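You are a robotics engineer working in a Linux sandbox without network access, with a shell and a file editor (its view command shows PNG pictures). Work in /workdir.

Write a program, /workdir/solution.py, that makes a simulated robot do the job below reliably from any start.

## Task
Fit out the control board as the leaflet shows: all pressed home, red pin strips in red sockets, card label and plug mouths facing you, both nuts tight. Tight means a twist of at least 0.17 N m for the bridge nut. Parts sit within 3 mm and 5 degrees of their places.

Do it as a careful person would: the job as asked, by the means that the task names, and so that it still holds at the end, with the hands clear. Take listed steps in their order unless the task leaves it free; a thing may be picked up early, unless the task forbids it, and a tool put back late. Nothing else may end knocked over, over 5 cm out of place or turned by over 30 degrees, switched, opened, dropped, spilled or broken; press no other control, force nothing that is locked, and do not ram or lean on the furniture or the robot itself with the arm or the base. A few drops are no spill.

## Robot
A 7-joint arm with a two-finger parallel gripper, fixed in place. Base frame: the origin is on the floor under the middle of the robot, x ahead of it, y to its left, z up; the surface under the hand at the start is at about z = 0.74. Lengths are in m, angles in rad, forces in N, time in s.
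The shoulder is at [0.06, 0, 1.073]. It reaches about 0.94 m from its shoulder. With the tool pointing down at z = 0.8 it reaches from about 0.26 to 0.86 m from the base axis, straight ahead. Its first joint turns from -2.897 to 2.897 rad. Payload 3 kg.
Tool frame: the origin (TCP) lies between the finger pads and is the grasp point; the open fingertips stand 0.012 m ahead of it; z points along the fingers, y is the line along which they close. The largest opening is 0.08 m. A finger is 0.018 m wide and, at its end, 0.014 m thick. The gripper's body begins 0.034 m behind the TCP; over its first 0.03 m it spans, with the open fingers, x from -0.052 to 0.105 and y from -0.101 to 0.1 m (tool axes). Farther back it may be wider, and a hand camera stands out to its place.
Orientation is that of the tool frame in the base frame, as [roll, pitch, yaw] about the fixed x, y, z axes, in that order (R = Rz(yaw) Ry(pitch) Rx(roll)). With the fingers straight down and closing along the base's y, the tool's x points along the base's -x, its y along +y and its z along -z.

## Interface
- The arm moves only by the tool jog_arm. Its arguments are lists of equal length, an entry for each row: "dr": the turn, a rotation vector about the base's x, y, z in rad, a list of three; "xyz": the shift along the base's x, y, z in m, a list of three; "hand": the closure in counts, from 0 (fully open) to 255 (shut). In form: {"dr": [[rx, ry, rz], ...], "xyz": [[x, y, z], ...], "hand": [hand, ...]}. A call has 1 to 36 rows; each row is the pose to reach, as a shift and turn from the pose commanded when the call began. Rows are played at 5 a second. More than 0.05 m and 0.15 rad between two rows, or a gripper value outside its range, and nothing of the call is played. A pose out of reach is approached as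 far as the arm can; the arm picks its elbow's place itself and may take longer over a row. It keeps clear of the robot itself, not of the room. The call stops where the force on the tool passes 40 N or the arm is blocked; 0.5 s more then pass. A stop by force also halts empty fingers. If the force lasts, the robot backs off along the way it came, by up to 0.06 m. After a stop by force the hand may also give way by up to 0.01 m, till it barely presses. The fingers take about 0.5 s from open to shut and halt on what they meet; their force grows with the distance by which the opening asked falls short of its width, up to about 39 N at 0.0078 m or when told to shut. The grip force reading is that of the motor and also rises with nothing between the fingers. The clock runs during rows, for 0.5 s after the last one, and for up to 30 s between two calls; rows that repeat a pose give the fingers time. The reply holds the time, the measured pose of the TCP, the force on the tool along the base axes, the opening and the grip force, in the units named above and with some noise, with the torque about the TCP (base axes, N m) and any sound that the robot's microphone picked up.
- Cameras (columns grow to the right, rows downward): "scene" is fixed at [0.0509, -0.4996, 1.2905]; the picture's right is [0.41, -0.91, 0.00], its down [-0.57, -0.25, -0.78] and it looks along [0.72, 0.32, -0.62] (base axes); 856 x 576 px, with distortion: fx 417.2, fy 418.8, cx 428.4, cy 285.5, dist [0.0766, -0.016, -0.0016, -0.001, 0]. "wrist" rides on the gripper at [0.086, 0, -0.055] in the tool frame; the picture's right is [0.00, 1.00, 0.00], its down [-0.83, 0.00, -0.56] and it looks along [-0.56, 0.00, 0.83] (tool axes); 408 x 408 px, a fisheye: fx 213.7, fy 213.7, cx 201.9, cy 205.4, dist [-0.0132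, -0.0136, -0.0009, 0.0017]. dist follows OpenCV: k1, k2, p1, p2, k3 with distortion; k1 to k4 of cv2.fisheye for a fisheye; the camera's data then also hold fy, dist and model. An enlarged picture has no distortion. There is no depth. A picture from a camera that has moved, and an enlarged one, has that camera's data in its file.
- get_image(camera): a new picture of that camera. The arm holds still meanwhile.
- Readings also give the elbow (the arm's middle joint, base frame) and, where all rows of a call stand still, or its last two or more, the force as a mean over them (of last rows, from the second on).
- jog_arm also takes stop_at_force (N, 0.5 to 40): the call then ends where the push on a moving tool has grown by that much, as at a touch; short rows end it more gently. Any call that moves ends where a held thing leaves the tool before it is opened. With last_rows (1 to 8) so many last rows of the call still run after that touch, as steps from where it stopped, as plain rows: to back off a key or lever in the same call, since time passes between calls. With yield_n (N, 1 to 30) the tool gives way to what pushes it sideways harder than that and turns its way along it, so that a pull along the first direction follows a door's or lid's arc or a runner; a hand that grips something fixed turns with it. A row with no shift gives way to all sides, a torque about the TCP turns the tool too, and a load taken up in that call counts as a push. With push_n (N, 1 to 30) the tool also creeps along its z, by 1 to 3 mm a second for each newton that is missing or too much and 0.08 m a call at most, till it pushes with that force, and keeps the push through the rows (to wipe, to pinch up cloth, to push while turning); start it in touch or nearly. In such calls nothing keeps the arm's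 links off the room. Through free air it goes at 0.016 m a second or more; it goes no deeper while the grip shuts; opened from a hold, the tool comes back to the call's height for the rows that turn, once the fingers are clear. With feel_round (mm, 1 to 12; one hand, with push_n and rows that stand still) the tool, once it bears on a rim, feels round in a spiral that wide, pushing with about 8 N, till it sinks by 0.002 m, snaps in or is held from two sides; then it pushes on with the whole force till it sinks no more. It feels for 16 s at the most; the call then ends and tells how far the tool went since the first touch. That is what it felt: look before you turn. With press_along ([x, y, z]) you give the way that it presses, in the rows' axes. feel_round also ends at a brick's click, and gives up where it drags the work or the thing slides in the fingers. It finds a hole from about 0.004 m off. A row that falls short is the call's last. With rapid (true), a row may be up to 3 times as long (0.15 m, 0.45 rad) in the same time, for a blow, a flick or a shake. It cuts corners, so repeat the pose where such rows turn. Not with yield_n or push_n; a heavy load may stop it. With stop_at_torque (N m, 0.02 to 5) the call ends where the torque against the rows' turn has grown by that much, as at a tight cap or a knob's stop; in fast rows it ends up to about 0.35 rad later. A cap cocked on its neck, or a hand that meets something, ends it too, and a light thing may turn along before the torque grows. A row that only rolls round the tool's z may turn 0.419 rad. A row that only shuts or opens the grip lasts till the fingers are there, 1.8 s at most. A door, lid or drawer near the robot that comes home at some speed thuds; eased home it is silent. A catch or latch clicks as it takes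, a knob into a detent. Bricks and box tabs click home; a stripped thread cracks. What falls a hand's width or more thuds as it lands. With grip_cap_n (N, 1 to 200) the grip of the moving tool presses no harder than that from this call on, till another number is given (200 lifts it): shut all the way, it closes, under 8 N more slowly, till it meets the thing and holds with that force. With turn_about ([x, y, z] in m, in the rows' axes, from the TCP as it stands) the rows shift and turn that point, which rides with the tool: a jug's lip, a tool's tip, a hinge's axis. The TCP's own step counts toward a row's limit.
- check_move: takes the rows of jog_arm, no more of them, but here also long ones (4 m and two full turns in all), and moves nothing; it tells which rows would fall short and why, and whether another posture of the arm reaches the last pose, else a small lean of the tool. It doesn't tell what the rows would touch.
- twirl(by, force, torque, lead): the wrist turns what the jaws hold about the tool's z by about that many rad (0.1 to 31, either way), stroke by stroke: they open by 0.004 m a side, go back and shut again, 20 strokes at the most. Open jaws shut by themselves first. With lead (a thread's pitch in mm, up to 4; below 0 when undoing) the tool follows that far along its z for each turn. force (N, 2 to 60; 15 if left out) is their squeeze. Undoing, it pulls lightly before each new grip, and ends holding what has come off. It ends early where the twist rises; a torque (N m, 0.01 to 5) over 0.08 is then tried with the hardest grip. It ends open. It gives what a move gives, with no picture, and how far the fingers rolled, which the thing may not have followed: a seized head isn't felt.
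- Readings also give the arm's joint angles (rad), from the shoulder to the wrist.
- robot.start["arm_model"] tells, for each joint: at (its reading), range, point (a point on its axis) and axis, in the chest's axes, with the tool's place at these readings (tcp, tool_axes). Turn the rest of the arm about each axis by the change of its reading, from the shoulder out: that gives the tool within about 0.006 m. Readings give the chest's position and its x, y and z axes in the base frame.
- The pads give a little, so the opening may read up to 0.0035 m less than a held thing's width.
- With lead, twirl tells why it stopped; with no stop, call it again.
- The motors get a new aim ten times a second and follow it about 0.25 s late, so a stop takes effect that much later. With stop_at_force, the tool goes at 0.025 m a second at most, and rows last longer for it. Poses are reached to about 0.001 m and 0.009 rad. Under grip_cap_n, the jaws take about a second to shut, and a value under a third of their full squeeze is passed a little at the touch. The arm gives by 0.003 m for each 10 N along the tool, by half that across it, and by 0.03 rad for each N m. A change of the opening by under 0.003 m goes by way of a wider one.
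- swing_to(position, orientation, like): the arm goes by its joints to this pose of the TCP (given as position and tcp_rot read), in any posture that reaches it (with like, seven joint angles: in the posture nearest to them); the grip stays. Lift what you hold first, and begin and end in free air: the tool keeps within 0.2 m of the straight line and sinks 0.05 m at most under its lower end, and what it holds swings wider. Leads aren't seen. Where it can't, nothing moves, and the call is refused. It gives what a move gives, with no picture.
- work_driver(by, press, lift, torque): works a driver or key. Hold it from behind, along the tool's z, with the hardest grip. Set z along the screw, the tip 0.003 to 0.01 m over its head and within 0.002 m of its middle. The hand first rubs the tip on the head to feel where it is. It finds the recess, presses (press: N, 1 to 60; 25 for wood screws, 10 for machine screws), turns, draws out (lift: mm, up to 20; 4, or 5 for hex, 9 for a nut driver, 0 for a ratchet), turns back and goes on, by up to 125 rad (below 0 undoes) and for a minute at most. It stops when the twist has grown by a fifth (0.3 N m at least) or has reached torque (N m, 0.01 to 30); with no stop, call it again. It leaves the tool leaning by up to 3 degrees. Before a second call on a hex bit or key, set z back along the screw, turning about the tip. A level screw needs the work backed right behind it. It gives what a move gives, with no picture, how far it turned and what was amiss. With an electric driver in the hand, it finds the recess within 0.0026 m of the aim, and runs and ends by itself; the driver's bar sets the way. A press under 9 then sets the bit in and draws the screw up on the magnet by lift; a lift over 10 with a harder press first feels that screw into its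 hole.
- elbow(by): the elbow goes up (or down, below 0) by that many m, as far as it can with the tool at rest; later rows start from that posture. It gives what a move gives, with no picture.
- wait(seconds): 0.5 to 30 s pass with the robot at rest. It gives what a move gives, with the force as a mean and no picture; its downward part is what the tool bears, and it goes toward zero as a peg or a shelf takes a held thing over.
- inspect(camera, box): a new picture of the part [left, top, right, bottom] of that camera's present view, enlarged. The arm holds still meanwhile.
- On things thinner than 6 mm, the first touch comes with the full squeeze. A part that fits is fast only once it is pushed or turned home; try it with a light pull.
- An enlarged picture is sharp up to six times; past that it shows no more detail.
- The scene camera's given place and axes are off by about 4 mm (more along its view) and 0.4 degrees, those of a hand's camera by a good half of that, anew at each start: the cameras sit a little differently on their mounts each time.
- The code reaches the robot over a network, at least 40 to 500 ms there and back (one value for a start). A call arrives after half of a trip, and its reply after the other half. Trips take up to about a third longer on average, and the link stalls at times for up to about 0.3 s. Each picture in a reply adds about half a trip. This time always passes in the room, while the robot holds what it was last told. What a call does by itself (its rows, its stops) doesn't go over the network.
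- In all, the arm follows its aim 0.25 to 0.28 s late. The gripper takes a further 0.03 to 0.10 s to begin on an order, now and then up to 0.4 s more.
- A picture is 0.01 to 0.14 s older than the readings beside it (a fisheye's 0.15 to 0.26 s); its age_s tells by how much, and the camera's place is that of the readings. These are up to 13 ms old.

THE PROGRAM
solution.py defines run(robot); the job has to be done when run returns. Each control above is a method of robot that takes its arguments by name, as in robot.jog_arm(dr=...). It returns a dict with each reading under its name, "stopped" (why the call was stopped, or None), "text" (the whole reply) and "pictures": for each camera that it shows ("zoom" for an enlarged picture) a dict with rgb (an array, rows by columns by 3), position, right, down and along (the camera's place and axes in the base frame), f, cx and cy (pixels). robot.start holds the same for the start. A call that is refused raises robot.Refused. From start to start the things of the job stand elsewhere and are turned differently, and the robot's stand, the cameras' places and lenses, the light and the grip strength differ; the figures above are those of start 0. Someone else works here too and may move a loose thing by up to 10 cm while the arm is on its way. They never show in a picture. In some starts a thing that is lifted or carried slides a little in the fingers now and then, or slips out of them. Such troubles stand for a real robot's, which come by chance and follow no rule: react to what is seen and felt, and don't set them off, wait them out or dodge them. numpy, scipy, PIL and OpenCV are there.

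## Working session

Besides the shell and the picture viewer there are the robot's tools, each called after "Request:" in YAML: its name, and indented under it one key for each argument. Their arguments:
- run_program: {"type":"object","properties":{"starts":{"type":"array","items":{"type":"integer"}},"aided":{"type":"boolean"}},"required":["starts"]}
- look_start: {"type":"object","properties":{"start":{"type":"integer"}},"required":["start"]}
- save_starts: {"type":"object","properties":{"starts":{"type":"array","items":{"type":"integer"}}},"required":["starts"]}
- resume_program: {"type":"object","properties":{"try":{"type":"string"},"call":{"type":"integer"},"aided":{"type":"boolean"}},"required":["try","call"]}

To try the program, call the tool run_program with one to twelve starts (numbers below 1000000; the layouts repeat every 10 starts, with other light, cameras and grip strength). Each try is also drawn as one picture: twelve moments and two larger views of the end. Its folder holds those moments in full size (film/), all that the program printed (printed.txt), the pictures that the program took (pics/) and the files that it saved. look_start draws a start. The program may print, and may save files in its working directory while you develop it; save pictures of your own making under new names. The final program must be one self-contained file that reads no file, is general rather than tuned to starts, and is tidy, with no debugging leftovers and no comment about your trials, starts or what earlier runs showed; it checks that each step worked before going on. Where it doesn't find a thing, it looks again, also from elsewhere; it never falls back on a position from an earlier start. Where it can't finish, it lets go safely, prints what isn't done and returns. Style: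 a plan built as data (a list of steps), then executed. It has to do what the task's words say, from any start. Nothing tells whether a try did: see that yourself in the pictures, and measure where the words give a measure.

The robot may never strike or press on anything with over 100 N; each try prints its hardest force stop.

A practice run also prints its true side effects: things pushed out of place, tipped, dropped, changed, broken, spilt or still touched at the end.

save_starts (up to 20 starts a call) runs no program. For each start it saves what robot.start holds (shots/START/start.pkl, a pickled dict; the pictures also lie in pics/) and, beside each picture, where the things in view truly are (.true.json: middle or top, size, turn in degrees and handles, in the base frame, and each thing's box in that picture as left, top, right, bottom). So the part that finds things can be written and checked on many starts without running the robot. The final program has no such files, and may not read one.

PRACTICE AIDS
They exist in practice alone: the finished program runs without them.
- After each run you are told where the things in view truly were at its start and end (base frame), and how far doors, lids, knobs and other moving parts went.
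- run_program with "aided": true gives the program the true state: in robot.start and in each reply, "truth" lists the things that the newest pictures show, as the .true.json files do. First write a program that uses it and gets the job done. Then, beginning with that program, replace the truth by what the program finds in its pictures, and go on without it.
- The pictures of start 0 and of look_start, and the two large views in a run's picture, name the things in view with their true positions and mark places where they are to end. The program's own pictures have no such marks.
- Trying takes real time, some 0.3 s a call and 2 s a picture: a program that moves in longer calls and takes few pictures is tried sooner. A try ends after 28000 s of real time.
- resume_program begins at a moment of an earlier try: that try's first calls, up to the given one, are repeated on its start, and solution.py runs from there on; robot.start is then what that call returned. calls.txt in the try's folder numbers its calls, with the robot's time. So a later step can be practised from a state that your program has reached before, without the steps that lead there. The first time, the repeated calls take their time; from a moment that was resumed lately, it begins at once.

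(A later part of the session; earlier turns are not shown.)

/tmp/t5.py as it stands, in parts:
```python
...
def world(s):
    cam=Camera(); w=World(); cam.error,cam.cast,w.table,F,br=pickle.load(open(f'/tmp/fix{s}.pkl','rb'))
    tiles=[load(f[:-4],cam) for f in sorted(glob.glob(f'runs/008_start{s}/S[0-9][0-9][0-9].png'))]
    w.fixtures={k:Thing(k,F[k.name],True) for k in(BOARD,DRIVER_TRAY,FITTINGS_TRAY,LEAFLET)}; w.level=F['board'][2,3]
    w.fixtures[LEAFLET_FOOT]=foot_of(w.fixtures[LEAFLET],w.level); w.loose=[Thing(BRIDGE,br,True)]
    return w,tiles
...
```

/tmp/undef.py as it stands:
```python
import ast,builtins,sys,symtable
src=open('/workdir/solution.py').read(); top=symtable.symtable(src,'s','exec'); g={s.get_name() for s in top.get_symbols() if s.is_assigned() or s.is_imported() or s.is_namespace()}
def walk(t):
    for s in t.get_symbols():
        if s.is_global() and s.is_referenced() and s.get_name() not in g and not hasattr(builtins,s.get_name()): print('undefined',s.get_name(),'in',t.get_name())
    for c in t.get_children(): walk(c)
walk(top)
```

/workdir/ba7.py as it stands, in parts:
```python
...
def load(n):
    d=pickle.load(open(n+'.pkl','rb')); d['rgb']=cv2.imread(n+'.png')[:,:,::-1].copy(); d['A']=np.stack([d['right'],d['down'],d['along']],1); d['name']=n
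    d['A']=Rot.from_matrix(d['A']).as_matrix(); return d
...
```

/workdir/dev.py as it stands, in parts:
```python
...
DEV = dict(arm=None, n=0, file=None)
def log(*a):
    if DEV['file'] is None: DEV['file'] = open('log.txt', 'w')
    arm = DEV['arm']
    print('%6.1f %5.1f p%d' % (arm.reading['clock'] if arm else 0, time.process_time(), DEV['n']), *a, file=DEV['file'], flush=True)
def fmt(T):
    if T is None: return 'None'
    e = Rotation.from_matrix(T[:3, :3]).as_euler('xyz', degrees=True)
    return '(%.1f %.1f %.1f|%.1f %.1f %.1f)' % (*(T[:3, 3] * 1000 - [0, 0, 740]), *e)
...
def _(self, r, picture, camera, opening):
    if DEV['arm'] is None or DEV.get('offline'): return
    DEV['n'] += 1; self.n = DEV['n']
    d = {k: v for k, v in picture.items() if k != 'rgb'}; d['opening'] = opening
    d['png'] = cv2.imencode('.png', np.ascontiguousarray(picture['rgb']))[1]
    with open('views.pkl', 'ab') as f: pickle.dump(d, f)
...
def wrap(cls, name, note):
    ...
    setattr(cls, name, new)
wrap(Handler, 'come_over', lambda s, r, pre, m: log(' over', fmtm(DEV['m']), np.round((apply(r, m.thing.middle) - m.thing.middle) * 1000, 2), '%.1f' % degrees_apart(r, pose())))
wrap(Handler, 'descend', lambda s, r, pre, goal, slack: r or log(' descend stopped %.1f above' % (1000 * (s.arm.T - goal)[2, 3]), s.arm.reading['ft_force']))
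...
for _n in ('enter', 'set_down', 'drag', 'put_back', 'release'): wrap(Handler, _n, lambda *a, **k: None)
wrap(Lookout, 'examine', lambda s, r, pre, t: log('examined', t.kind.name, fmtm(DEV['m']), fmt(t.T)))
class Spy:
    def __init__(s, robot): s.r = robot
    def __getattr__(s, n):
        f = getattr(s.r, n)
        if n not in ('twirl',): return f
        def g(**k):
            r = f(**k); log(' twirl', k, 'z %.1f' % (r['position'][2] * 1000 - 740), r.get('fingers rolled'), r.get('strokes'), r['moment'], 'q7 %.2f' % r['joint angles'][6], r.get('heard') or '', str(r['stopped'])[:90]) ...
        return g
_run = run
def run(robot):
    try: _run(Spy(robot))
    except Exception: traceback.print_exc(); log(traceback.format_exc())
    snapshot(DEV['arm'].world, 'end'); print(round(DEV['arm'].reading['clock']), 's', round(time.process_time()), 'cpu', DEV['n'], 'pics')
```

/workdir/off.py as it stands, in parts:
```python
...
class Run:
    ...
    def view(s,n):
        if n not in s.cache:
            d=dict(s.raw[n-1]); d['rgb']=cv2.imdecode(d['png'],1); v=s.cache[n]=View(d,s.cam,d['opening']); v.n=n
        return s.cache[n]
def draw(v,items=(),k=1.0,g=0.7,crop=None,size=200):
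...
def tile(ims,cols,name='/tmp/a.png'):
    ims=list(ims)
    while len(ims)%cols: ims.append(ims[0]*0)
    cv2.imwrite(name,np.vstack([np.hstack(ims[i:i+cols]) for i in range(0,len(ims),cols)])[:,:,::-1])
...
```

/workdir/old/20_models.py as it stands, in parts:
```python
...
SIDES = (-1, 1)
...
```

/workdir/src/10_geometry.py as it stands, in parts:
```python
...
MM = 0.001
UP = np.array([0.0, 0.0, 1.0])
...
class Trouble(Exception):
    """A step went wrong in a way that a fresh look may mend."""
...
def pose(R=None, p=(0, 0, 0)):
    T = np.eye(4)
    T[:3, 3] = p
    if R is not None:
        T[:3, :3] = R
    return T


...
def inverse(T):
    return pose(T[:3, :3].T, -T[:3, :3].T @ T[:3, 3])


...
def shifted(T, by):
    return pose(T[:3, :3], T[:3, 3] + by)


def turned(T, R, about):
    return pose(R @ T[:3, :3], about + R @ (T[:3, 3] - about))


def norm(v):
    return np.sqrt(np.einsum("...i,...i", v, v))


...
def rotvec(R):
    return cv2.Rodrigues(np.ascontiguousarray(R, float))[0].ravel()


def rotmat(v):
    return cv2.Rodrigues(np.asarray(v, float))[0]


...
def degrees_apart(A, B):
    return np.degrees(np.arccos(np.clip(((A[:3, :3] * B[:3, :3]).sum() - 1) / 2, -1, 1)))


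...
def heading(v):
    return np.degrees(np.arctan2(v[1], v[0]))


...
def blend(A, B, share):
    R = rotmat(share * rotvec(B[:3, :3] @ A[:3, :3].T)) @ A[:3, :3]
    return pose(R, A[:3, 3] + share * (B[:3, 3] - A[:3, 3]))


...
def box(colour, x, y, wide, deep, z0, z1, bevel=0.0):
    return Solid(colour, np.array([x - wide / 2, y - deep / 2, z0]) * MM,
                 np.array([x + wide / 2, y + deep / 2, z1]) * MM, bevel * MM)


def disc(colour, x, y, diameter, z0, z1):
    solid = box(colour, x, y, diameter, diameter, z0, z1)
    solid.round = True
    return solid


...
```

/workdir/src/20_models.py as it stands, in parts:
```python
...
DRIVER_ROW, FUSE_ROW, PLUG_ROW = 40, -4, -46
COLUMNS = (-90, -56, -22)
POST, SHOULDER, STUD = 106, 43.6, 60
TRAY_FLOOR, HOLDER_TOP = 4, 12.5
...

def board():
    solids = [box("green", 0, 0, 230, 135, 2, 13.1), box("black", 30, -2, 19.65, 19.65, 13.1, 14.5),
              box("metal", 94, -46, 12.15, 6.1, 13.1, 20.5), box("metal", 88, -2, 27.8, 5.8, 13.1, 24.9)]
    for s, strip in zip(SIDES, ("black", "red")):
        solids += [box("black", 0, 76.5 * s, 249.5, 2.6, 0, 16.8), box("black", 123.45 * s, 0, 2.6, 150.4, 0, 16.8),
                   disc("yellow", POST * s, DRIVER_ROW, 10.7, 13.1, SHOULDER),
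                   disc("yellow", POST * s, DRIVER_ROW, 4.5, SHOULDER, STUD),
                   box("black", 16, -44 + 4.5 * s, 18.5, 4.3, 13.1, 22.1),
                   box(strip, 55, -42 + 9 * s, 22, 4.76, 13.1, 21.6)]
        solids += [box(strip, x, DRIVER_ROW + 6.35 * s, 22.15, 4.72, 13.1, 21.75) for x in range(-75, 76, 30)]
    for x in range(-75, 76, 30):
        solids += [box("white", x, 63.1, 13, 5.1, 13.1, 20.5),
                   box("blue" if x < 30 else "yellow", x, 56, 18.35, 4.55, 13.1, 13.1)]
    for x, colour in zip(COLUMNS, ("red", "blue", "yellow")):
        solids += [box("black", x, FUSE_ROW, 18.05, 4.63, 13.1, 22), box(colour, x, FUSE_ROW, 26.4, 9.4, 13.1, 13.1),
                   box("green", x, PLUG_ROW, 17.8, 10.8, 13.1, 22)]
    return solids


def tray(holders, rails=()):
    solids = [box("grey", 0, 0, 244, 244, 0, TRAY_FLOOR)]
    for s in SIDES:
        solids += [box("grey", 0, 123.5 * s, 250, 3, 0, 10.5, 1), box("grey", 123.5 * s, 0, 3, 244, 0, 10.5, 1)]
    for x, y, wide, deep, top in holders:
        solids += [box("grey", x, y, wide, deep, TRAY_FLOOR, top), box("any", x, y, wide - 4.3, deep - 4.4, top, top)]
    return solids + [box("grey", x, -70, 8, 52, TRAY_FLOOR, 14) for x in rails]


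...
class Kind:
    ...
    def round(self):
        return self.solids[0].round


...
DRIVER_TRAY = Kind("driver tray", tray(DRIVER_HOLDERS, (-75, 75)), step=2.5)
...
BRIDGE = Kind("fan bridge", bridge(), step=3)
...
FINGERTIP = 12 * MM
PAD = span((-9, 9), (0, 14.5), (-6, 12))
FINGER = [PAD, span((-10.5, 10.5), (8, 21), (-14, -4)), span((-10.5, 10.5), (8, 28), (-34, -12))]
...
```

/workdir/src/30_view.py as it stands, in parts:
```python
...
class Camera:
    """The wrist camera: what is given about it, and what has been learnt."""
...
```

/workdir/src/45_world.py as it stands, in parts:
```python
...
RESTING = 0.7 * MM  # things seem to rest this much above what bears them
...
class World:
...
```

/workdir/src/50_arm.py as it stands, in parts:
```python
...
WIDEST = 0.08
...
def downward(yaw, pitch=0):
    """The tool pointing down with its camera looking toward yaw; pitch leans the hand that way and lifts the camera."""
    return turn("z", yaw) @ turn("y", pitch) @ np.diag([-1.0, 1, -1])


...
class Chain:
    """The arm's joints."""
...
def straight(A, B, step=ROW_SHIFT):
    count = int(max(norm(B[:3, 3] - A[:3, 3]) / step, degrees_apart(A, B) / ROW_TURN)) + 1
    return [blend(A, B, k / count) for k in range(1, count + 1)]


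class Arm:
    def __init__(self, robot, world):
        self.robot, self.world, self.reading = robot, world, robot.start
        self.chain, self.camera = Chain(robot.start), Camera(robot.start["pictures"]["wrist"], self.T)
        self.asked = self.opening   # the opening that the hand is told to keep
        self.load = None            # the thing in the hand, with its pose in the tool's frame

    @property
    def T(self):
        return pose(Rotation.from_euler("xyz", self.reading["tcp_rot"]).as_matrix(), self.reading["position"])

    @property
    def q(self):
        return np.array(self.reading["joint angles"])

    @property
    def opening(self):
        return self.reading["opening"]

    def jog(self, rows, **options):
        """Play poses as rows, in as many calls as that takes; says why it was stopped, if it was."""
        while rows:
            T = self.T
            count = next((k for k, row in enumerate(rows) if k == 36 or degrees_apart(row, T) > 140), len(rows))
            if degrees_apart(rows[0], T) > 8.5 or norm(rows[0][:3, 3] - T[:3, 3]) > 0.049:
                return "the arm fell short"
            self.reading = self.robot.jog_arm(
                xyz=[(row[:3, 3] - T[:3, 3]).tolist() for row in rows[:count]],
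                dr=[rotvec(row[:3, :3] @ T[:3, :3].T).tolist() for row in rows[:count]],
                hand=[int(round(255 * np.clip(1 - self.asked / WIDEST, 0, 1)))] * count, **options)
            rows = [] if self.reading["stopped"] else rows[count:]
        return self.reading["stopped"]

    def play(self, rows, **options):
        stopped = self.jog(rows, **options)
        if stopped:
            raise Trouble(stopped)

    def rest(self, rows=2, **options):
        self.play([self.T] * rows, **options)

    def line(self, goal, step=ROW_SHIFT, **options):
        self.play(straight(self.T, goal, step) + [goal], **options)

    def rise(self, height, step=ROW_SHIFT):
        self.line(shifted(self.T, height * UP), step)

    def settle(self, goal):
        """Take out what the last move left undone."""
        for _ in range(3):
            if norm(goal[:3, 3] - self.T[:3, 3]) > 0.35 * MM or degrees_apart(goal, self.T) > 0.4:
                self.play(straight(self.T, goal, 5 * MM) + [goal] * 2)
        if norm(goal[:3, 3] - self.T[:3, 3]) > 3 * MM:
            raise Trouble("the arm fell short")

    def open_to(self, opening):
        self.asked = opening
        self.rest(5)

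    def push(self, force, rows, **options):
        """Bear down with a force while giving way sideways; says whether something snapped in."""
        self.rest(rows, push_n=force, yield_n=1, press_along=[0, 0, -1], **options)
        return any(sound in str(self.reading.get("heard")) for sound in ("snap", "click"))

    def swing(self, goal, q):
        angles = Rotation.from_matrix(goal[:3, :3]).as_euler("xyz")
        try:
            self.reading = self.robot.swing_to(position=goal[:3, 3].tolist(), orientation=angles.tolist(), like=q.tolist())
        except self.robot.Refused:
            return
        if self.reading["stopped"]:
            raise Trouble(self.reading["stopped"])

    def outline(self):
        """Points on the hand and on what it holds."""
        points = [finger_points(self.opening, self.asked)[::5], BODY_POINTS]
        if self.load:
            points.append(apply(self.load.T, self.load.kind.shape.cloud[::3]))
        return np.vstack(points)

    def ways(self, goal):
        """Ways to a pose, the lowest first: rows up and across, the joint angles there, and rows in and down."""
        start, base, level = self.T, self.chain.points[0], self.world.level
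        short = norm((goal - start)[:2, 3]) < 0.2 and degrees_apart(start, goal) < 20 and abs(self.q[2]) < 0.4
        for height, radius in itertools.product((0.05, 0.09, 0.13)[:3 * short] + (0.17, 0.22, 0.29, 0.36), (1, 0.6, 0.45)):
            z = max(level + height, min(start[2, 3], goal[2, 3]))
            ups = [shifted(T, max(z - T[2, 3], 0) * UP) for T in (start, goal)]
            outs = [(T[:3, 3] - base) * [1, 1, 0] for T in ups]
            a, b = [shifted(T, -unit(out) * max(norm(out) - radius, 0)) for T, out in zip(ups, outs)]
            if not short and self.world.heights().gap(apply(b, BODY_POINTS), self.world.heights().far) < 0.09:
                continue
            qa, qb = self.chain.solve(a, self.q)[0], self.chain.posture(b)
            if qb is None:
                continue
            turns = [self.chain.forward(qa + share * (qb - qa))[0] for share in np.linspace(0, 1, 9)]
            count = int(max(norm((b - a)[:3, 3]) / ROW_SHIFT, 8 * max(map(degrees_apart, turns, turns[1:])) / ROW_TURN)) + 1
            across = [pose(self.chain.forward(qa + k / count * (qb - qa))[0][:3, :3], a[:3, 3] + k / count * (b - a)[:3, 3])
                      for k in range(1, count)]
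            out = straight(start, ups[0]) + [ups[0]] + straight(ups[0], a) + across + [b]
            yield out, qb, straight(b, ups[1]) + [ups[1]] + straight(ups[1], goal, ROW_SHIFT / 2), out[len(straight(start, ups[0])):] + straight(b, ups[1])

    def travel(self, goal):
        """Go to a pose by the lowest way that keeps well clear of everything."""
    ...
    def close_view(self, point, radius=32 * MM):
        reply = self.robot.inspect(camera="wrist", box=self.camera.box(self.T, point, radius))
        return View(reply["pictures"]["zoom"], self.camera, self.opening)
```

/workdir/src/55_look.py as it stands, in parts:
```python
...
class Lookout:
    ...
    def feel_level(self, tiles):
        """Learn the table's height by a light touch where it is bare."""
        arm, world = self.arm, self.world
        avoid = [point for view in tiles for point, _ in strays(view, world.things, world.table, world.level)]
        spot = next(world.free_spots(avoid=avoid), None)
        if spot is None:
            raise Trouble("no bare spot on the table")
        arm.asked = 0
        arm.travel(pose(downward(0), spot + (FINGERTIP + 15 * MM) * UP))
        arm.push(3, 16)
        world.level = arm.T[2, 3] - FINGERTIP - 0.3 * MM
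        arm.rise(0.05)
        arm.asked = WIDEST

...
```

```bash
cd /workdir && cat off.py | head -60; grep -n "MOVE\|TROUBLE" runs/022_start13/log.txt | cut -c1-190 | head -60
```

```text
"""offline helpers on the real modules"""
import glob,pickle,time,sys,os
for f in sorted(glob.glob('/workdir/src/[0-9]*.py'))+['/workdir/dev.py']: exec(compile(open(f).read(),f,'exec'))
DEV['offline']=True; DEV['file']=sys.stdout
def pickles(f):
    out=[]
    with open(f,'rb') as h:
        while True:
            try: out.append(pickle.load(h))
            except EOFError: return out
class Run:
    def __init__(s,d,which=-1):
        s.dir=d if os.path.isdir(d) else glob.glob(f'/workdir/runs/{d}*')[0]
        s.raw=pickles(s.dir+'/views.pkl'); s.snaps=pickles(s.dir+'/worlds.pkl'); s.cache={}; s.use(which)
    def use(s,which):
        w=s.snaps[which]; s.snap=w; s.cam=Camera.__new__(Camera); vars(s.cam).update(w['camera']); s.chain=Chain(w['start'])
        W=s.world=World(); W.table,W.level=w['table'],w['level']
        mk=lambda t: Thing(NAMED[t[0]],t[1],t[2],[s.view(n) for n in t[3]])
        W.fixtures={NAMED[t[0]]:mk(t) for t in w['fixtures']}; W.loose=[mk(t) for t in w['loose']]; W.fitted=[mk(t) for t in w['fitted']]
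        return W
    def view(s,n):
        if n not in s.cache:
            d=dict(s.raw[n-1]); d['rgb']=cv2.imdecode(d['png'],1); v=s.cache[n]=View(d,s.cam,d['opening']); v.n=n
        return s.cache[n]
def draw(v,items=(),k=1.0,g=0.7,crop=None,size=200):
    im=(255*(v.rgb/255.)**g).astype(np.uint8); o=np.zeros(2)
    if crop is not None:
        c=v.pixels(crop[0]); h=crop[1]*v.scale(crop[0]); k=size/(2*h); o=c-h
        im=cv2.warpAffine(im,np.array([[k,0,-k*o[0]],[0,k,-k*o[1]]]),(size,size),flags=cv2.INTER_CUBIC)
    else: im=cv2.warpAffine(im,np.array([[k,0,0],[0,k,0]],float),(int(im.shape[1]*k),int(im.shape[0]*k)),flags=cv2.INTER_CUBIC)
    for sh,T in items:
        for u in outline(sh,T,v)[1]: cv2.circle(im,tuple(np.round((u-o)*k*16).astype(int)),9,(255,0,255),-1,cv2.LINE_AA,4)
    return im[::-1,::-1].copy()
def label(im,t):
    for i,l in enumerate(str(t).split('\n')): cv2.putText(im,l,(2,11+12*i),0,.38,(0,0,0),3); cv2.putText(im,l,(2,11+12*i),0,.38,(255,255,0),1)
    return im
def tile(ims,cols,name='/tmp/a.png'):
    ims=list(ims)
    while len(ims)%cols: ims.append(ims[0]*0)
    cv2.imwrite(name,np.vstack([np.hstack(ims[i:i+cols]) for i in range(0,len(ims),cols)])[:,:,::-1])
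class Fake:
    class Refused(Exception): pass
def fake_arm(r):
    a=Arm.__new__(Arm); a.robot=Fake(); a.world=r.world; a.reading=r.snap['reading']; a.chain=r.chain; a.camera=r.cam; a.asked=.08; a.load=None; return a
69: 409.5  72.2 p82 MOVE socket blue driver (675.1 458.9 0.8|0.3 -0.1 69.1) -> [704.  75.] [y y69 p-0>y-86 p0 a110 w12.5 o25.4 c0.0]
78: 466.9  74.0 p84 MOVE socket blue driver (737.8 301.1 7.6|1.2 0.3 -131.7) -> [706.  45.] [y y48 p-0>y94 p-0 a110 w12.5 o25.6 c0.0]
81: 500.6  74.5 p85 TROUBLE in travel stopped in row 8: the force on the tool passed its limit at 44 N (the readings are from after the stop); the commanded pose is now the measured one
82: 500.6  74.5 p85 TROUBLE in enter stopped in row 8: the force on the tool passed its limit at 44 N (the readings are from after the stop); the commanded pose is now the measured one s153 
94: 613.3  90.4 p117 MOVE socket blue driver (783.9 89.7 1.1|-0.0 0.0 -14.2) -> [706.  45.] [y y-14 p0>y-86 p0 a110 w12.5 o25.4 c0.0]
100: 651.7  91.1 p119 TROUBLE in check_fixture the board isn't where it was s514 e0.84 c0.64 l660 dinf
101: 651.7  91.1 p119 TROUBLE in enter the board isn't where it was s514 e0.84 c0.64 l660 dinf
114: 775.9 104.5 p151 MOVE socket blue driver (555.0 146.9 0.8|0.6 -0.3 -0.6) -> [708.  42.] [y y-1 p-0>y-87 p0 a100 w12.5 o21.5 c0.9]
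117: 801.3 104.8 p152 TROUBLE in take stopped in row 1: the force on the tool passed its limit at 40 N (the readings are from after the stop); the commanded pose is now the measured one s102
146: 939.4 123.3 p209 MOVE socket blue driver (785.0 90.1 0.9|-0.0 0.0 -14.4) -> [708.  42.] [y y-14 p0>y-87 p0 a110 w12.5 o25.4 c0.0]
156:1000.2 126.2 p211 MOVE socket gold driver (555.0 -10.5 0.9|-0.1 0.1 -130.5) -> [713. -48.] [y y50 p-0>y93 p-0 a110 w12.5 o25.4 c0.0]
158:1011.1 126.5 p212 TROUBLE in come_over the gold driver isn't where it was s-172 e0.02 c0.00 l254 dinf
159:1011.1 126.5 p212 TROUBLE in take the gold driver isn't where it was s-172 e0.02 c0.00 l254 dinf
178:1111.1 138.7 p256 MOVE socket gold driver (558.2 106.9 0.9|0.1 -0.4 116.4) -> [713. -48.] [y y116 p-0>y-87 p0 a103 w12.5 o21.4 c1.2]
204:1295.5 139.6 p258 TROUBLE in enter the gold driver doesn't go in s494 e0.85 c0.67 l549 dinf
215:1393.0 146.4 p284 MOVE socket gold driver (549.9 44.3 1.2|-0.0 0.1 -113.2) -> [713. -48.] [y y67 p-0>y93 p-0 a110 w12.5 o25.4 c0.0]
225:1450.2 156.9 p286 MOVE table red fuse (615.5 -204.5 6.3|-86.4 -0.2 -110.3) -> [407.  46.] [x y160 p1>y40 p-3 a44 w19.1 o29.1 c2.9]
226:1466.8 157.0 p287 TROUBLE in come_over the red fuse isn't where it was s22 e0.45 c0.67 l111 dinf
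227:1466.8 157.0 p287 TROUBLE in take the red fuse isn't where it was s22 e0.45 c0.67 l111 dinf
235:1546.2 170.7 p315 MOVE table red fuse (613.7 -209.6 6.3|87.1 -0.2 70.5) -> [391.  38.] [x y-20 p0>y10 p3 a33 w18.2 o29.1 c2.9]
243:1611.0 174.7 p318 MOVE holder red fuse (391.1 38.2 2.6|-88.1 -0.1 -79.7) -> [ 730. -201.] [x y10 p52>y1 p-36 a24 w19.1 o29.1 c7.4]
255:1692.9 176.7 p322 MOVE socket red fuse (731.4 -202.6 7.8|-0.8 -1.2 -90.5) -> [661.  84.] [y y-90 p-1>y-87 p0 a198 w5.4 o15.7 c0.5]
266:1767.7 181.9 p324 MOVE holder blue fuse (445.0 -250.7 2.6|-87.0 0.0 -40.8) -> [ 730. -201.] [x y49 p51>y1 p-36 a25 w19.1 o29.1 c7.3]
275:1839.1 184.1 p328 MOVE socket blue fuse (729.9 -201.8 7.5|-1.4 1.4 -88.2) -> [663.  50.] [y y-88 p1>y-87 p0 a198 w5.4 o15.9 c0.5]
284:1899.2 187.3 p330 MOVE socket plug (503.9 -305.2 0.8|0.6 -0.5 -27.3) -> [619.  81.] [y y-27 p-0>y-87 p0 a239 w13.1 o23.2 c0.2]
293:1956.7 192.7 p332 MOVE socket memory stick (581.8 -381.1 5.6|-0.0 0.0 -86.7) -> [ 630. -102.] [y y-87 p0>y-87 p0 a288 w7.9 o17.9 c0.0]
303:2015.3 198.6 p334 MOVE socket memory card (580.7 -317.5 5.5|-3.1 -0.4 -90.1) -> [674. -94.] [y y-90 p-0>y-87 p0 a324 w2.2 o14.0 c0.0]
325:2145.0 200.9 p336 MOVE socket radio module (632.6 -475.6 1.0|-0.0 0.0 4.0) -> [632. -63.] [y y4 p0>y-87 p0 a90 w14.0 o30.5 c0.0]
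351:2311.5 201.6 p338 TROUBLE in enter the radio module doesn't go in s484 e0.92 c0.79 l312 dinf
363:2419.6 211.5 p367 MOVE socket radio module (632.9 -475.8 1.2|-0.4 0.2 3.7) -> [632. -63.] [y y4 p0>y-87 p0 a90 w14.0 o30.5 c0.0]
373:2480.2 215.4 p369 MOVE socket relay (403.4 -327.2 1.4|1.1 -0.4 33.5) -> [628. -24.] [y y33 p-0>y-87 p0 a324 w16.0 o26.6 c0.0]
```

```bash
cd /workdir && sed -n 78,84p runs/022_start13/log.txt | cut -c1-220; awk '$2>465 && $2<520' runs/022_start13/calls.txt | tr '\n' ';' | cut -c1-900; cat > /tmp/v.py <<'E'
exec(open('/workdir/off.py').read())
r=Run('022_start13',2)
print([ (s['tag'],round(s['clock'])) for s in r.snaps][:6])
t=[t for t in r.world.loose if norm(t.T[:2,3]-[.7378,.3011])<.005][0]
ims=[draw(v,[],crop=(t.middle,0.03),size=380) for v in t.views+[r.view(85)]]
tile(ims,3)
tr=r.world.fixtures[DRIVER_TRAY].T
print(fmt(tr), np.round((inverse(tr)@t.T)[:3,3]*1000,1), heading((inverse(tr)@t.T)[:3,0]))
b=[t for t in r.world.loose if t.kind is BRIDGE][0]; print(fmt(b.T))
E
python /tmp/v.py
```

```text
 466.9  74.0 p84 MOVE socket blue driver (737.8 301.1 7.6|1.2 0.3 -131.7) -> [706.  45.] [y y48 p-0>y94 p-0 a110 w12.5 o25.6 c0.0]
 476.6  74.4 p85  over s153 e0.82 c0.95 l253 dinf [-0.07  0.04  0.08] 0.5
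 494.9  74.4 p85  took 11.1 [-0.3  0.  -0.2]
 500.6  74.5 p85 TROUBLE in travel stopped in row 8: the force on the tool passed its limit at 44 N (the readings are from after the stop); the commanded pose is now the measured one
 500.6  74.5 p85 TROUBLE in enter stopped in row 8: the force on the tool passed its limit at 44 N (the readings are from after the stop); the commanded pose is now the measured one s153 e0.82 c0.95 l253 dinf
 519.6  74.5 p85   push 2  [-297.4 89.2 10.1|0.1 0.1 -45.7] d [0.  0.1 0.1] [-1.3, 0.8, 2.8] 
 550.4  75.1 p95 swing [ 0.1   0.   -0.1  -0.   -0.01  0.01  0.01]
231 466.9 s jog_arm;232 474.1 s jog_arm;233 476.6 s jog_arm;234 477.1 s inspect;235 478.9 s jog_arm;236 480.4 s jog_arm;237 481.9 s jog_arm;238 485.4 s jog_arm;239 487.0 s jog_arm;240 488.5 s jog_arm;241 490.0 s jog_arm;242 492.1 s jog_arm;243 494.9 s jog_arm;244 498.2 s jog_arm;245 500.6 s jog_arm;246 503.3 s jog_arm;247 507.2 s jog_arm;248 510.4 s jog_arm;249 512.0 s jog_arm;250 513.6 s jog_arm;251 517.1 s jog_arm;252 519.6 s jog_arm;
[('survey', 271), ('move', 410), ('move', 467), ('survey', 613), ('move', 613), ('survey', 776)]
(651.4 283.2 -0.1|0.0 -0.0 -90.0) [-17.9  86.4   7.7] -41.68079496404877
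(518.8 320.9 11.9|-2.8 5.1 151.8)
```

View /tmp/a.png

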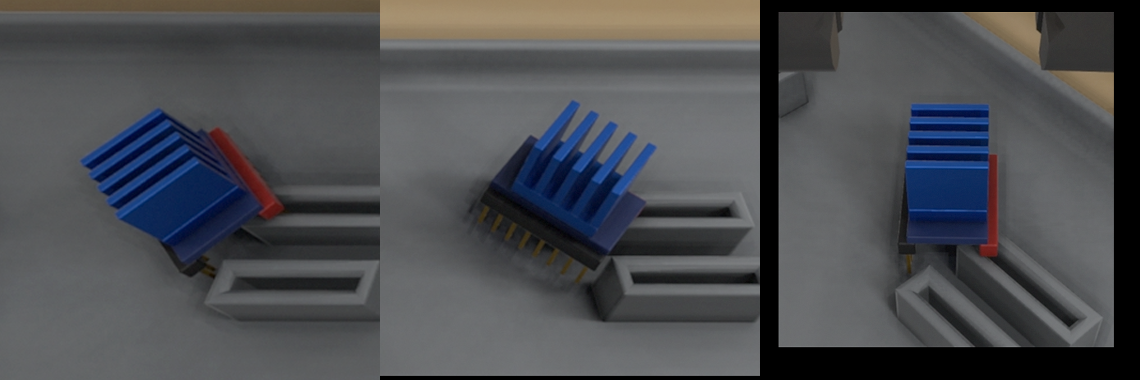

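```bash
cd /workdir && cp -r src old/src_0440 && python - <<'E'
import re
p='src/50_arm.py'; s=open(p).read()
a=s.index("class Arm:"); b=s.index("    def outline(self):")
new='''class Arm:
    """Drives the arm. The tool lands a little beside its aim, anew each time, so the aim is kept track of apart."""

    def __init__(self, robot, world):
        self.robot, self.world, self.reading = robot, world, robot.start
        self.chain, self.camera = Chain(robot.start), Camera(robot.start["pictures"]["wrist"], self.T)
        self.aim, self.landings = self.T, 0     # the commanded pose, and the number of readings that it rests on
        self.asked = self.opening               # the opening that the hand is told to keep
        self.load = None                        # the thing in the hand, with its pose in the tool's frame
        self.sounds = ""

    @property
    def T(self):
        return pose(Rotation.from_euler("xyz", self.reading["tcp_rot"]).as_matrix(), self.reading["position"])

    @property
    def q(self):
        return np.array(self.reading["joint angles"])

    @property
    def opening(self):
        return self.reading["opening"]

    @property
    def weight(self):
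        """The downward pull on the tool."""
        return -self.reading.get("mean force", self.reading["ft_force"])[2]

    def heed(self, reply, aim=None):
        """Take in the reply to a move, with the aim that it left if that is known; says why it was stopped, if it was."""
        self.reading, self.sounds = reply, self.sounds + str(reply.get("heard", ""))
        self.aim, self.landings = (self.T, 0) if aim is None or reply["stopped"] else (aim, self.landings)
        return reply["stopped"]

    def jog(self, rows, **options):
        """Play poses as rows, in as many calls as that takes; says why it was stopped, if it was."""
        plain, start = "push_n" not in options, self.aim
        calm = len(rows) > 1 and np.allclose(rows[-1], rows[-2])
        while rows:
            aim = self.aim
            count = next((k for k, row in enumerate(rows) if k == 36 or degrees_apart(row, aim) > 140), len(rows))
            if degrees_apart(rows[0], aim) > 8.5 or norm(rows[0][:3, 3] - aim[:3, 3]) > 0.049:
                return "the arm fell short"
            reply = self.robot.jog_arm(
                xyz=[(row[:3, 3] - aim[:3, 3]).tolist() for row in rows[:count]],
                dr=[rotvec(row[:3, :3] @ aim[:3, :3].T).tolist() for row in rows[:count]],
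                hand=[int(round(255 * np.clip(1 - self.asked / WIDEST, 0, 1)))] * count, **options)
            if stopped := self.heed(reply, rows[count - 1] if plain else None):
                return stopped
            rows = rows[count:]
        if plain and calm and norm((self.aim - start)[:3, 3]) > MM:
            self.landings += 1
            self.aim = blend(self.aim, self.T, max(1 / self.landings, 0.25))
        return None

    def play(self, rows, **options):
        if stopped := self.jog(rows, **options):
            raise Trouble(stopped)

    def rest(self, rows, **options):
        self.play([self.aim] * rows, **options)

    def plumb(self, goal, slow_start=0.0, slow_end=0.0):
        """Rows straight up or down to a pose, slow over the first and the last stretch."""
        height, done, rows = self.aim[2, 3] - goal[2, 3], 0, []
        while done < abs(height):
            done += 2.5 * MM if done < slow_start or abs(height) - done < slow_end + 6 * MM * bool(slow_end) else 8 * MM
            rows.append(shifted(goal, np.sign(height) * max(abs(height) - done, 0) * UP))
        return rows + [goal] * 2

    def rise(self, height):
        self.play(self.plumb(shifted(self.aim, height * UP), slow_start=5 * MM))

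    def open_to(self, opening):
        self.asked = opening
        self.rest(3)

    def push(self, force, rows, **options):
        """Bear straight down with a force."""
        self.rest(rows, push_n=force, press_along=[0, 0, -1], **options)

    def swing(self, goal, q):
        angles = Rotation.from_matrix(goal[:3, :3]).as_euler("xyz")
        try:
            reply = self.robot.swing_to(position=goal[:3, 3].tolist(), orientation=angles.tolist(), like=q.tolist())
        except self.robot.Refused:
            return
        if stopped := self.heed(reply):
            raise Trouble(stopped)
        self.play(straight(self.aim, shifted(goal, 2 * MM * UP)) + [shifted(goal, 2 * MM * UP)] * 2)

'''
s=s[:a]+new+s[b:]
s=s.replace("start, base, level = self.T, self.chain.points[0]","start, base, level = self.aim, self.chain.points[0]")
open(p,'w').write(s)

p='src/20_models.py'; s=open(p).read()
a=s.index("def board():"); b=s.index("def tray(")
s=s[:a]+'''def board():
    solids = [box("green", 0, 0, 230, 135, 2, DECK), box("black", 30, -2, 19.65, 19.65, DECK, 13.4),
              box("metal", 94, -46, 12.15, 6.1, DECK, 19.3), box("metal", 88, -2, 27.8, 5.8, DECK, 23.9)]
    for s, strip in zip(SIDES, ("black", "red")):
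        solids += [box("black", 0, 76.5 * s, 249.5, 2.6, 0, 15.7), box("black", 123.45 * s, 0, 2.6, 150.4, 0, 15.7),
                   disc("yellow", POST * s, DRIVER_ROW, 10.7, DECK, SHOULDER),
                   disc("yellow", POST * s, DRIVER_ROW, 4.5, SHOULDER, STUD),
                   box("black", 16, -44 + 4.5 * s, 18.5, 4.3, DECK, 21),
                   box(strip, 55, -42 + 9 * s, 22, 4.76, DECK, 20.5)]
        solids += [box(strip, x, DRIVER_ROW + 6.35 * s, 22.15, 4.72, DECK, 20.6) for x in range(-75, 76, 30)]
    for x in range(-75, 76, 30):
        solids += [box("white", x, 63.1, 13, 5.1, DECK, 19.4),
                   box("blue" if x < 30 else "yellow", x, 56, 18.35, 4.55, DECK, DECK)]
    for x, colour in zip(COLUMNS, ("red", "blue", "yellow")):
        solids += [box("black", x, FUSE_ROW, 18.05, 4.63, DECK, 20.9), box(colour, x, FUSE_ROW, 26.4, 9.4, DECK, DECK),
                   box("green", x, PLUG_ROW, 17.8, 10.8, DECK, 20.9)]
    return solids


'''+s[b:]
s=s.replace("POST, SHOULDER, STUD = 106, 43.6, 60","DECK, POST, SHOULDER, STUD = 12, 106, 42.5, 59.5")
open(p,'w').write(s)
E
grep -n "RESTING\|FINGERTIP" src/*.py | cut -c1-170; python - <<'E'
import json,glob
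f=sorted(glob.glob('/workdir/shots/*/pics/*scene*.true.json'))[0]; d=json.load(open(f))
d=d if isinstance(d,list) else d.get('things',d)
for t in d[:16]: print(str(t)[:260])
E
```

```text
src/20_models.py:168:FINGERTIP = 12 * MM
src/45_world.py:6:RESTING = 0.7 * MM  # things seem to rest this much above what bears them
src/45_world.py:115:        floor, heights = self.floor(point) + RESTING, self.heights(*self.loose)
src/55_look.py:76:        arm.travel(pose(downward(0), spot + (FINGERTIP + 15 * MM) * UP))
src/55_look.py:78:        world.level = arm.T[2, 3] - FINGERTIP - 0.3 * MM
src/60_plan.py:67:        depths = np.arange(extent[:, 2].min() + 3 * MM, extent[:, 2].max() + 6 * MM, MM) - FINGERTIP
src/60_plan.py:98:    return pose(R, spot - [middle[0], middle[1], (kind.shape.corners @ R[2]).min() - RESTING])
src/60_plan.py:305:        over = np.r_[thing.middle[:2], cloud[:, 2].max() + FINGERTIP]
{'name': 'control board', 'centre': [0.656, 0.012, 0.77], 'size': [0.25, 0.156, 0.06], 'yaw': -86.0, 'tilt': 0, 'foot_top_z': [0.74, 0.8], 'box': [258, 223, 395, 297]}
{'name': 'fan bridge', 'centre': [0.581, 0.283, 0.761], 'size': [0.232, 0.044, 0.014], 'yaw': -90.0, 'tilt': 0, 'foot_top_z': [0.754, 0.768], 'box': [161, 232, 254, 265]}
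{'name': 'blue stepper driver', 'centre': [0.41, 0.199, 0.751], 'size': [0.02, 0.016, 0.022], 'yaw': -41.0, 'tilt': 0, 'foot_top_z': [0.74, 0.762], 'box': [164, 299, 178, 313]}
{'name': 'blue stepper driver', 'centre': [0.881, 0.336, 0.751], 'size': [0.02, 0.016, 0.022], 'yaw': 78.0, 'tilt': 0, 'foot_top_z': [0.74, 0.762], 'box': [273, 185, 283, 195]}
{'name': 'blue stepper driver', 'centre': [0.473, 0.019, 0.751], 'size': [0.02, 0.016, 0.022], 'yaw': 152.0, 'tilt': 0, 'foot_top_z': [0.74, 0.762], 'box': [264, 304, 278, 319]}
{'name': 'blue stepper driver', 'centre': [0.634, 0.207, 0.755], 'size': [0.02, 0.016, 0.022], 'yaw': 162.0, 'tilt': 0, 'foot_top_z': [0.744, 0.766], 'box': [246, 238, 258, 250]}
{'name': 'gold stepper driver', 'centre': [0.433, 0.237, 0.751], 'size': [0.02, 0.016, 0.022], 'yaw': 89.0, 'tilt': 0, 'foot_top_z': [0.74, 0.762], 'box': [159, 287, 175, 301]}
{'name': 'gold stepper driver', 'centre': [0.865, 0.287, 0.751], 'size': [0.02, 0.016, 0.022], 'yaw': -120.0, 'tilt': 0, 'foot_top_z': [0.74, 0.762], 'box': [285, 191, 294, 202]}
{'name': 'red fuse', 'centre': [0.48, -0.031, 0.742], 'size': [0.019, 0.005, 0.019], 'yaw': 152.0, 'tilt': 87, 'foot_top_z': [0.739, 0.745], 'box': [288, 313, 301, 324]}
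{'name': 'blue fuse', 'centre': [0.734, -0.468, 0.742], 'size': [0.019, 0.005, 0.019], 'yaw': -102.0, 'tilt': 87, 'foot_top_z': [0.739, 0.745], 'box': [547, 296, 559, 304]}
{'name': 'yellow fuse', 'centre': [0.723, -0.147, 0.742], 'size': [0.019, 0.005, 0.019], 'yaw': 52.0, 'tilt': 87, 'foot_top_z': [0.739, 0.745], 'box': [403, 260, 412, 267]}
{'name': 'terminal plug', 'centre': [0.549, -0.486, 0.751], 'size': [0.017, 0.013, 0.023], 'yaw': 134.0, 'tilt': 0, 'foot_top_z': [0.74, 0.763], 'box': [538, 356, 552, 372]}
{'name': 'terminal plug', 'centre': [0.851, -0.255, 0.751], 'size': [0.017, 0.013, 0.023], 'yaw': 130.0, 'tilt': 0, 'foot_top_z': [0.74, 0.763], 'box': [468, 237, 477, 248]}
{'name': 'terminal plug', 'centre': [0.556, -0.205, 0.755], 'size': [0.017, 0.013, 0.023], 'yaw': 89.0, 'tilt': 0, 'foot_top_z': [0.744, 0.767], 'box': [390, 306, 401, 320]}
{'name': 'plug-in relay', 'centre': [0.441, -0.206, 0.755], 'size': [0.023, 0.016, 0.03], 'yaw': 69.0, 'tilt': 0, 'foot_top_z': [0.74, 0.77], 'box': [356, 345, 373, 367]}
{'name': 'radio module', 'centre': [0.523, 0.099, 0.748], 'size': [0.026, 0.021, 0.016], 'yaw': -159.0, 'tilt': 0, 'foot_top_z': [0.74, 0.757], 'box': [249, 280, 263, 292]}
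```

```bash
cd /workdir && python - <<'E'
def sub(p,*pairs):
    s=open(p).read()
    for a,b in pairs:
        assert a in s,(p,a); s=s.replace(a,b)
    open(p,'w').write(s)
sub('src/20_models.py',("42.5, 59.5","42.5, 60"),("FINGERTIP = 12 * MM","FINGERTIP = 12.3 * MM"),("(0, 14.5), (-6, 12))","(0, 14.5), (-6, 12.3))"))
sub('src/45_world.py',("RESTING = 0.7 * MM  # things seem to rest this much above what bears them\n",""),(" + RESTING",""))
sub('src/60_plan.py',(" - RESTING",""))
sub('src/55_look.py',("FINGERTIP - 0.3 * MM","FINGERTIP"),("arm.push(3, 16)","arm.push(3, 14)"))
s=open('dev.py').read()
a=s.index("wrap(Handler, 'come_over'"); b=s.index("wrap(Lookout, 'examine'")
open('old/dev_hooks.py','w').write(s[a:b])
c=s.index("class Spy:"); d=s.index("_run = run")
s=s[:a]+s[b:c]+'''class Spy:
    def __init__(s, robot): s.r = robot
    def __getattr__(s, n):
        f = getattr(s.r, n)
        if n in ('start', 'Refused'): return f
        def g(**k):
            r = f(**k); DEV['truth'] = r.get('truth')
            d = {a: b for a, b in r.items() if a not in ('pictures', 'text', 'chest axes', 'chest position')}
            d['call'] = (n, {a: (len(b), b[-1]) if a in ('xyz', 'dr', 'hand') else b for a, b in k.items()})
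            if 'feel_round' in k or n == 'twirl' or r.get('stopped') or r.get('heard'): d['text'] = r['text']
            with open('calls.pkl', 'ab') as h: pickle.dump(d, h)
            if n == 'twirl': log(' twirl', k, 'z %.1f' % (r['position'][2] * 1000 - 740), r.get('fingers rolled'), r.get('strokes'), r['moment'], 'q7 %.2f' % r['joint angles'][6], r.get('heard') or '', str(r['stopped'])[:90])
            elif r.get('stopped') or r.get('heard'): log('   !', n, r.get('heard') or '', str(r.get('stopped') or '')[:130], r['ft_force'])
            if r.get('clock', 0) > DEV.get('limit', 1e9): raise SystemError('time limit')
            return r
        return g
'''+s[d:]
s=s.replace("d['opening'] = opening\n","d['opening'] = opening; d['truth'] = DEV.get('truth')\n")
open('dev.py','w').write(s)
E
cat mk.sh; cat > t_jam.py <<'E'
def run(robot):
    import os
    V = int(os.getcwd().split('start')[-1].split('/')[0]) // 10 if 'start' in os.getcwd() else -1
    print(os.getcwd(), V)
    if V < 0: V = int(abs(hash(robot.start['pictures']['scene']['rgb'].tobytes()))) % 5
    arm = Arm(robot, World()); G = pose(downward(48.3), (0.7378, 0.3011, 0.769))
    arm.asked = 0.0256
    arm.travel(shifted(G, 0.06 * UP)); arm.play(arm.plumb(shifted(G, 0.03 * UP)) + [shifted(G, 0.03 * UP)]); w0 = arm.weight; m0 = np.array(arm.reading['moment'])
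    arm.play(arm.plumb(G, slow_end=0.01), stop_at_force=4); arm.open_to(0)
    def note(tag):
        r = arm.reading
        log(tag, 'z %.1f' % ((arm.T[2, 3] - G[2, 3]) * 1000), 'w %.2f' % (arm.weight - w0), np.round(r.get('mean force', r['ft_force']), 1)[:2], 'm(tool)', np.round((np.array(r['moment']) - m0) @ G[:3, :3], 2), 'o %.1f' % (arm.opening * 1000))
    def pic(): arm.close_view(G[:3, 3] - 0.015 * UP, 0.035)
    def goto(T, **o):
        n = int(max(degrees_apart(arm.aim, T) / 2, norm((arm.aim - T)[:3, 3]) / 0.003)) + 1
        st = arm.jog([blend(arm.aim, T, (k + 1) / n) for k in range(n)] + [T] * 3, **o)
        return st
    def test(T):
        goto(shifted(T, 0.010 * UP)); note(' lifted'); pic()
        free = arm.weight - w0 < 0.6
        if free: raise Trouble('free')
        goto(T)
    try:
        note('closed'); pic(); test(G)
        tip = G[:3, 3] - 0.02 * UP
        def rot(axis, a): return turned(G, rotmat(np.radians(a) * G[:3, axis]), tip)
        if V == 0:
            goto(shifted(G, 0.008 * UP))
            for k in range(3):
                A = shifted(G, 0.008 * UP)
                arm.jog([shifted(A, 0.012 * UP), A] * 8 + [A] * 3); note('shaken'); pic()
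                if arm.weight - w0 < 0.6: raise Trouble('free')
        order = {0: [], 1: [(2, 1), (2, -1)], 2: [(2, -1), (2, 1)], 3: [(1, 1), (1, -1)], 4: [(0, 1), (0, -1)]}[V]
        for amp in (10, 20):
            for axis, s in order:
                goto(rot(axis, s * amp / 2)); note('half')
                goto(rot(axis, s * amp)); note('axis %d %d' % (axis, s * amp)); pic(); test(rot(axis, s * amp)); goto(G)
    except Trouble as t: log('END', t); print(V, t)
    if arm.weight - w0 < 0.6 and arm.T[2, 3] > G[2, 3] + 0.005: goto(shifted(pose(G[:3, :3], arm.aim[:3, 3]), 0.02 * UP))
    else: goto(G); arm.open_to(0.025); arm.rise(0.03)
    pic()
E
./mk.sh t_jam.py && python /tmp/undef.py | tail -3
```

```text
#!/bin/bash
cd /workdir && cat src/[0-9]*.py dev.py "$@" > solution.py && python -c "import solution" && echo built
built
```

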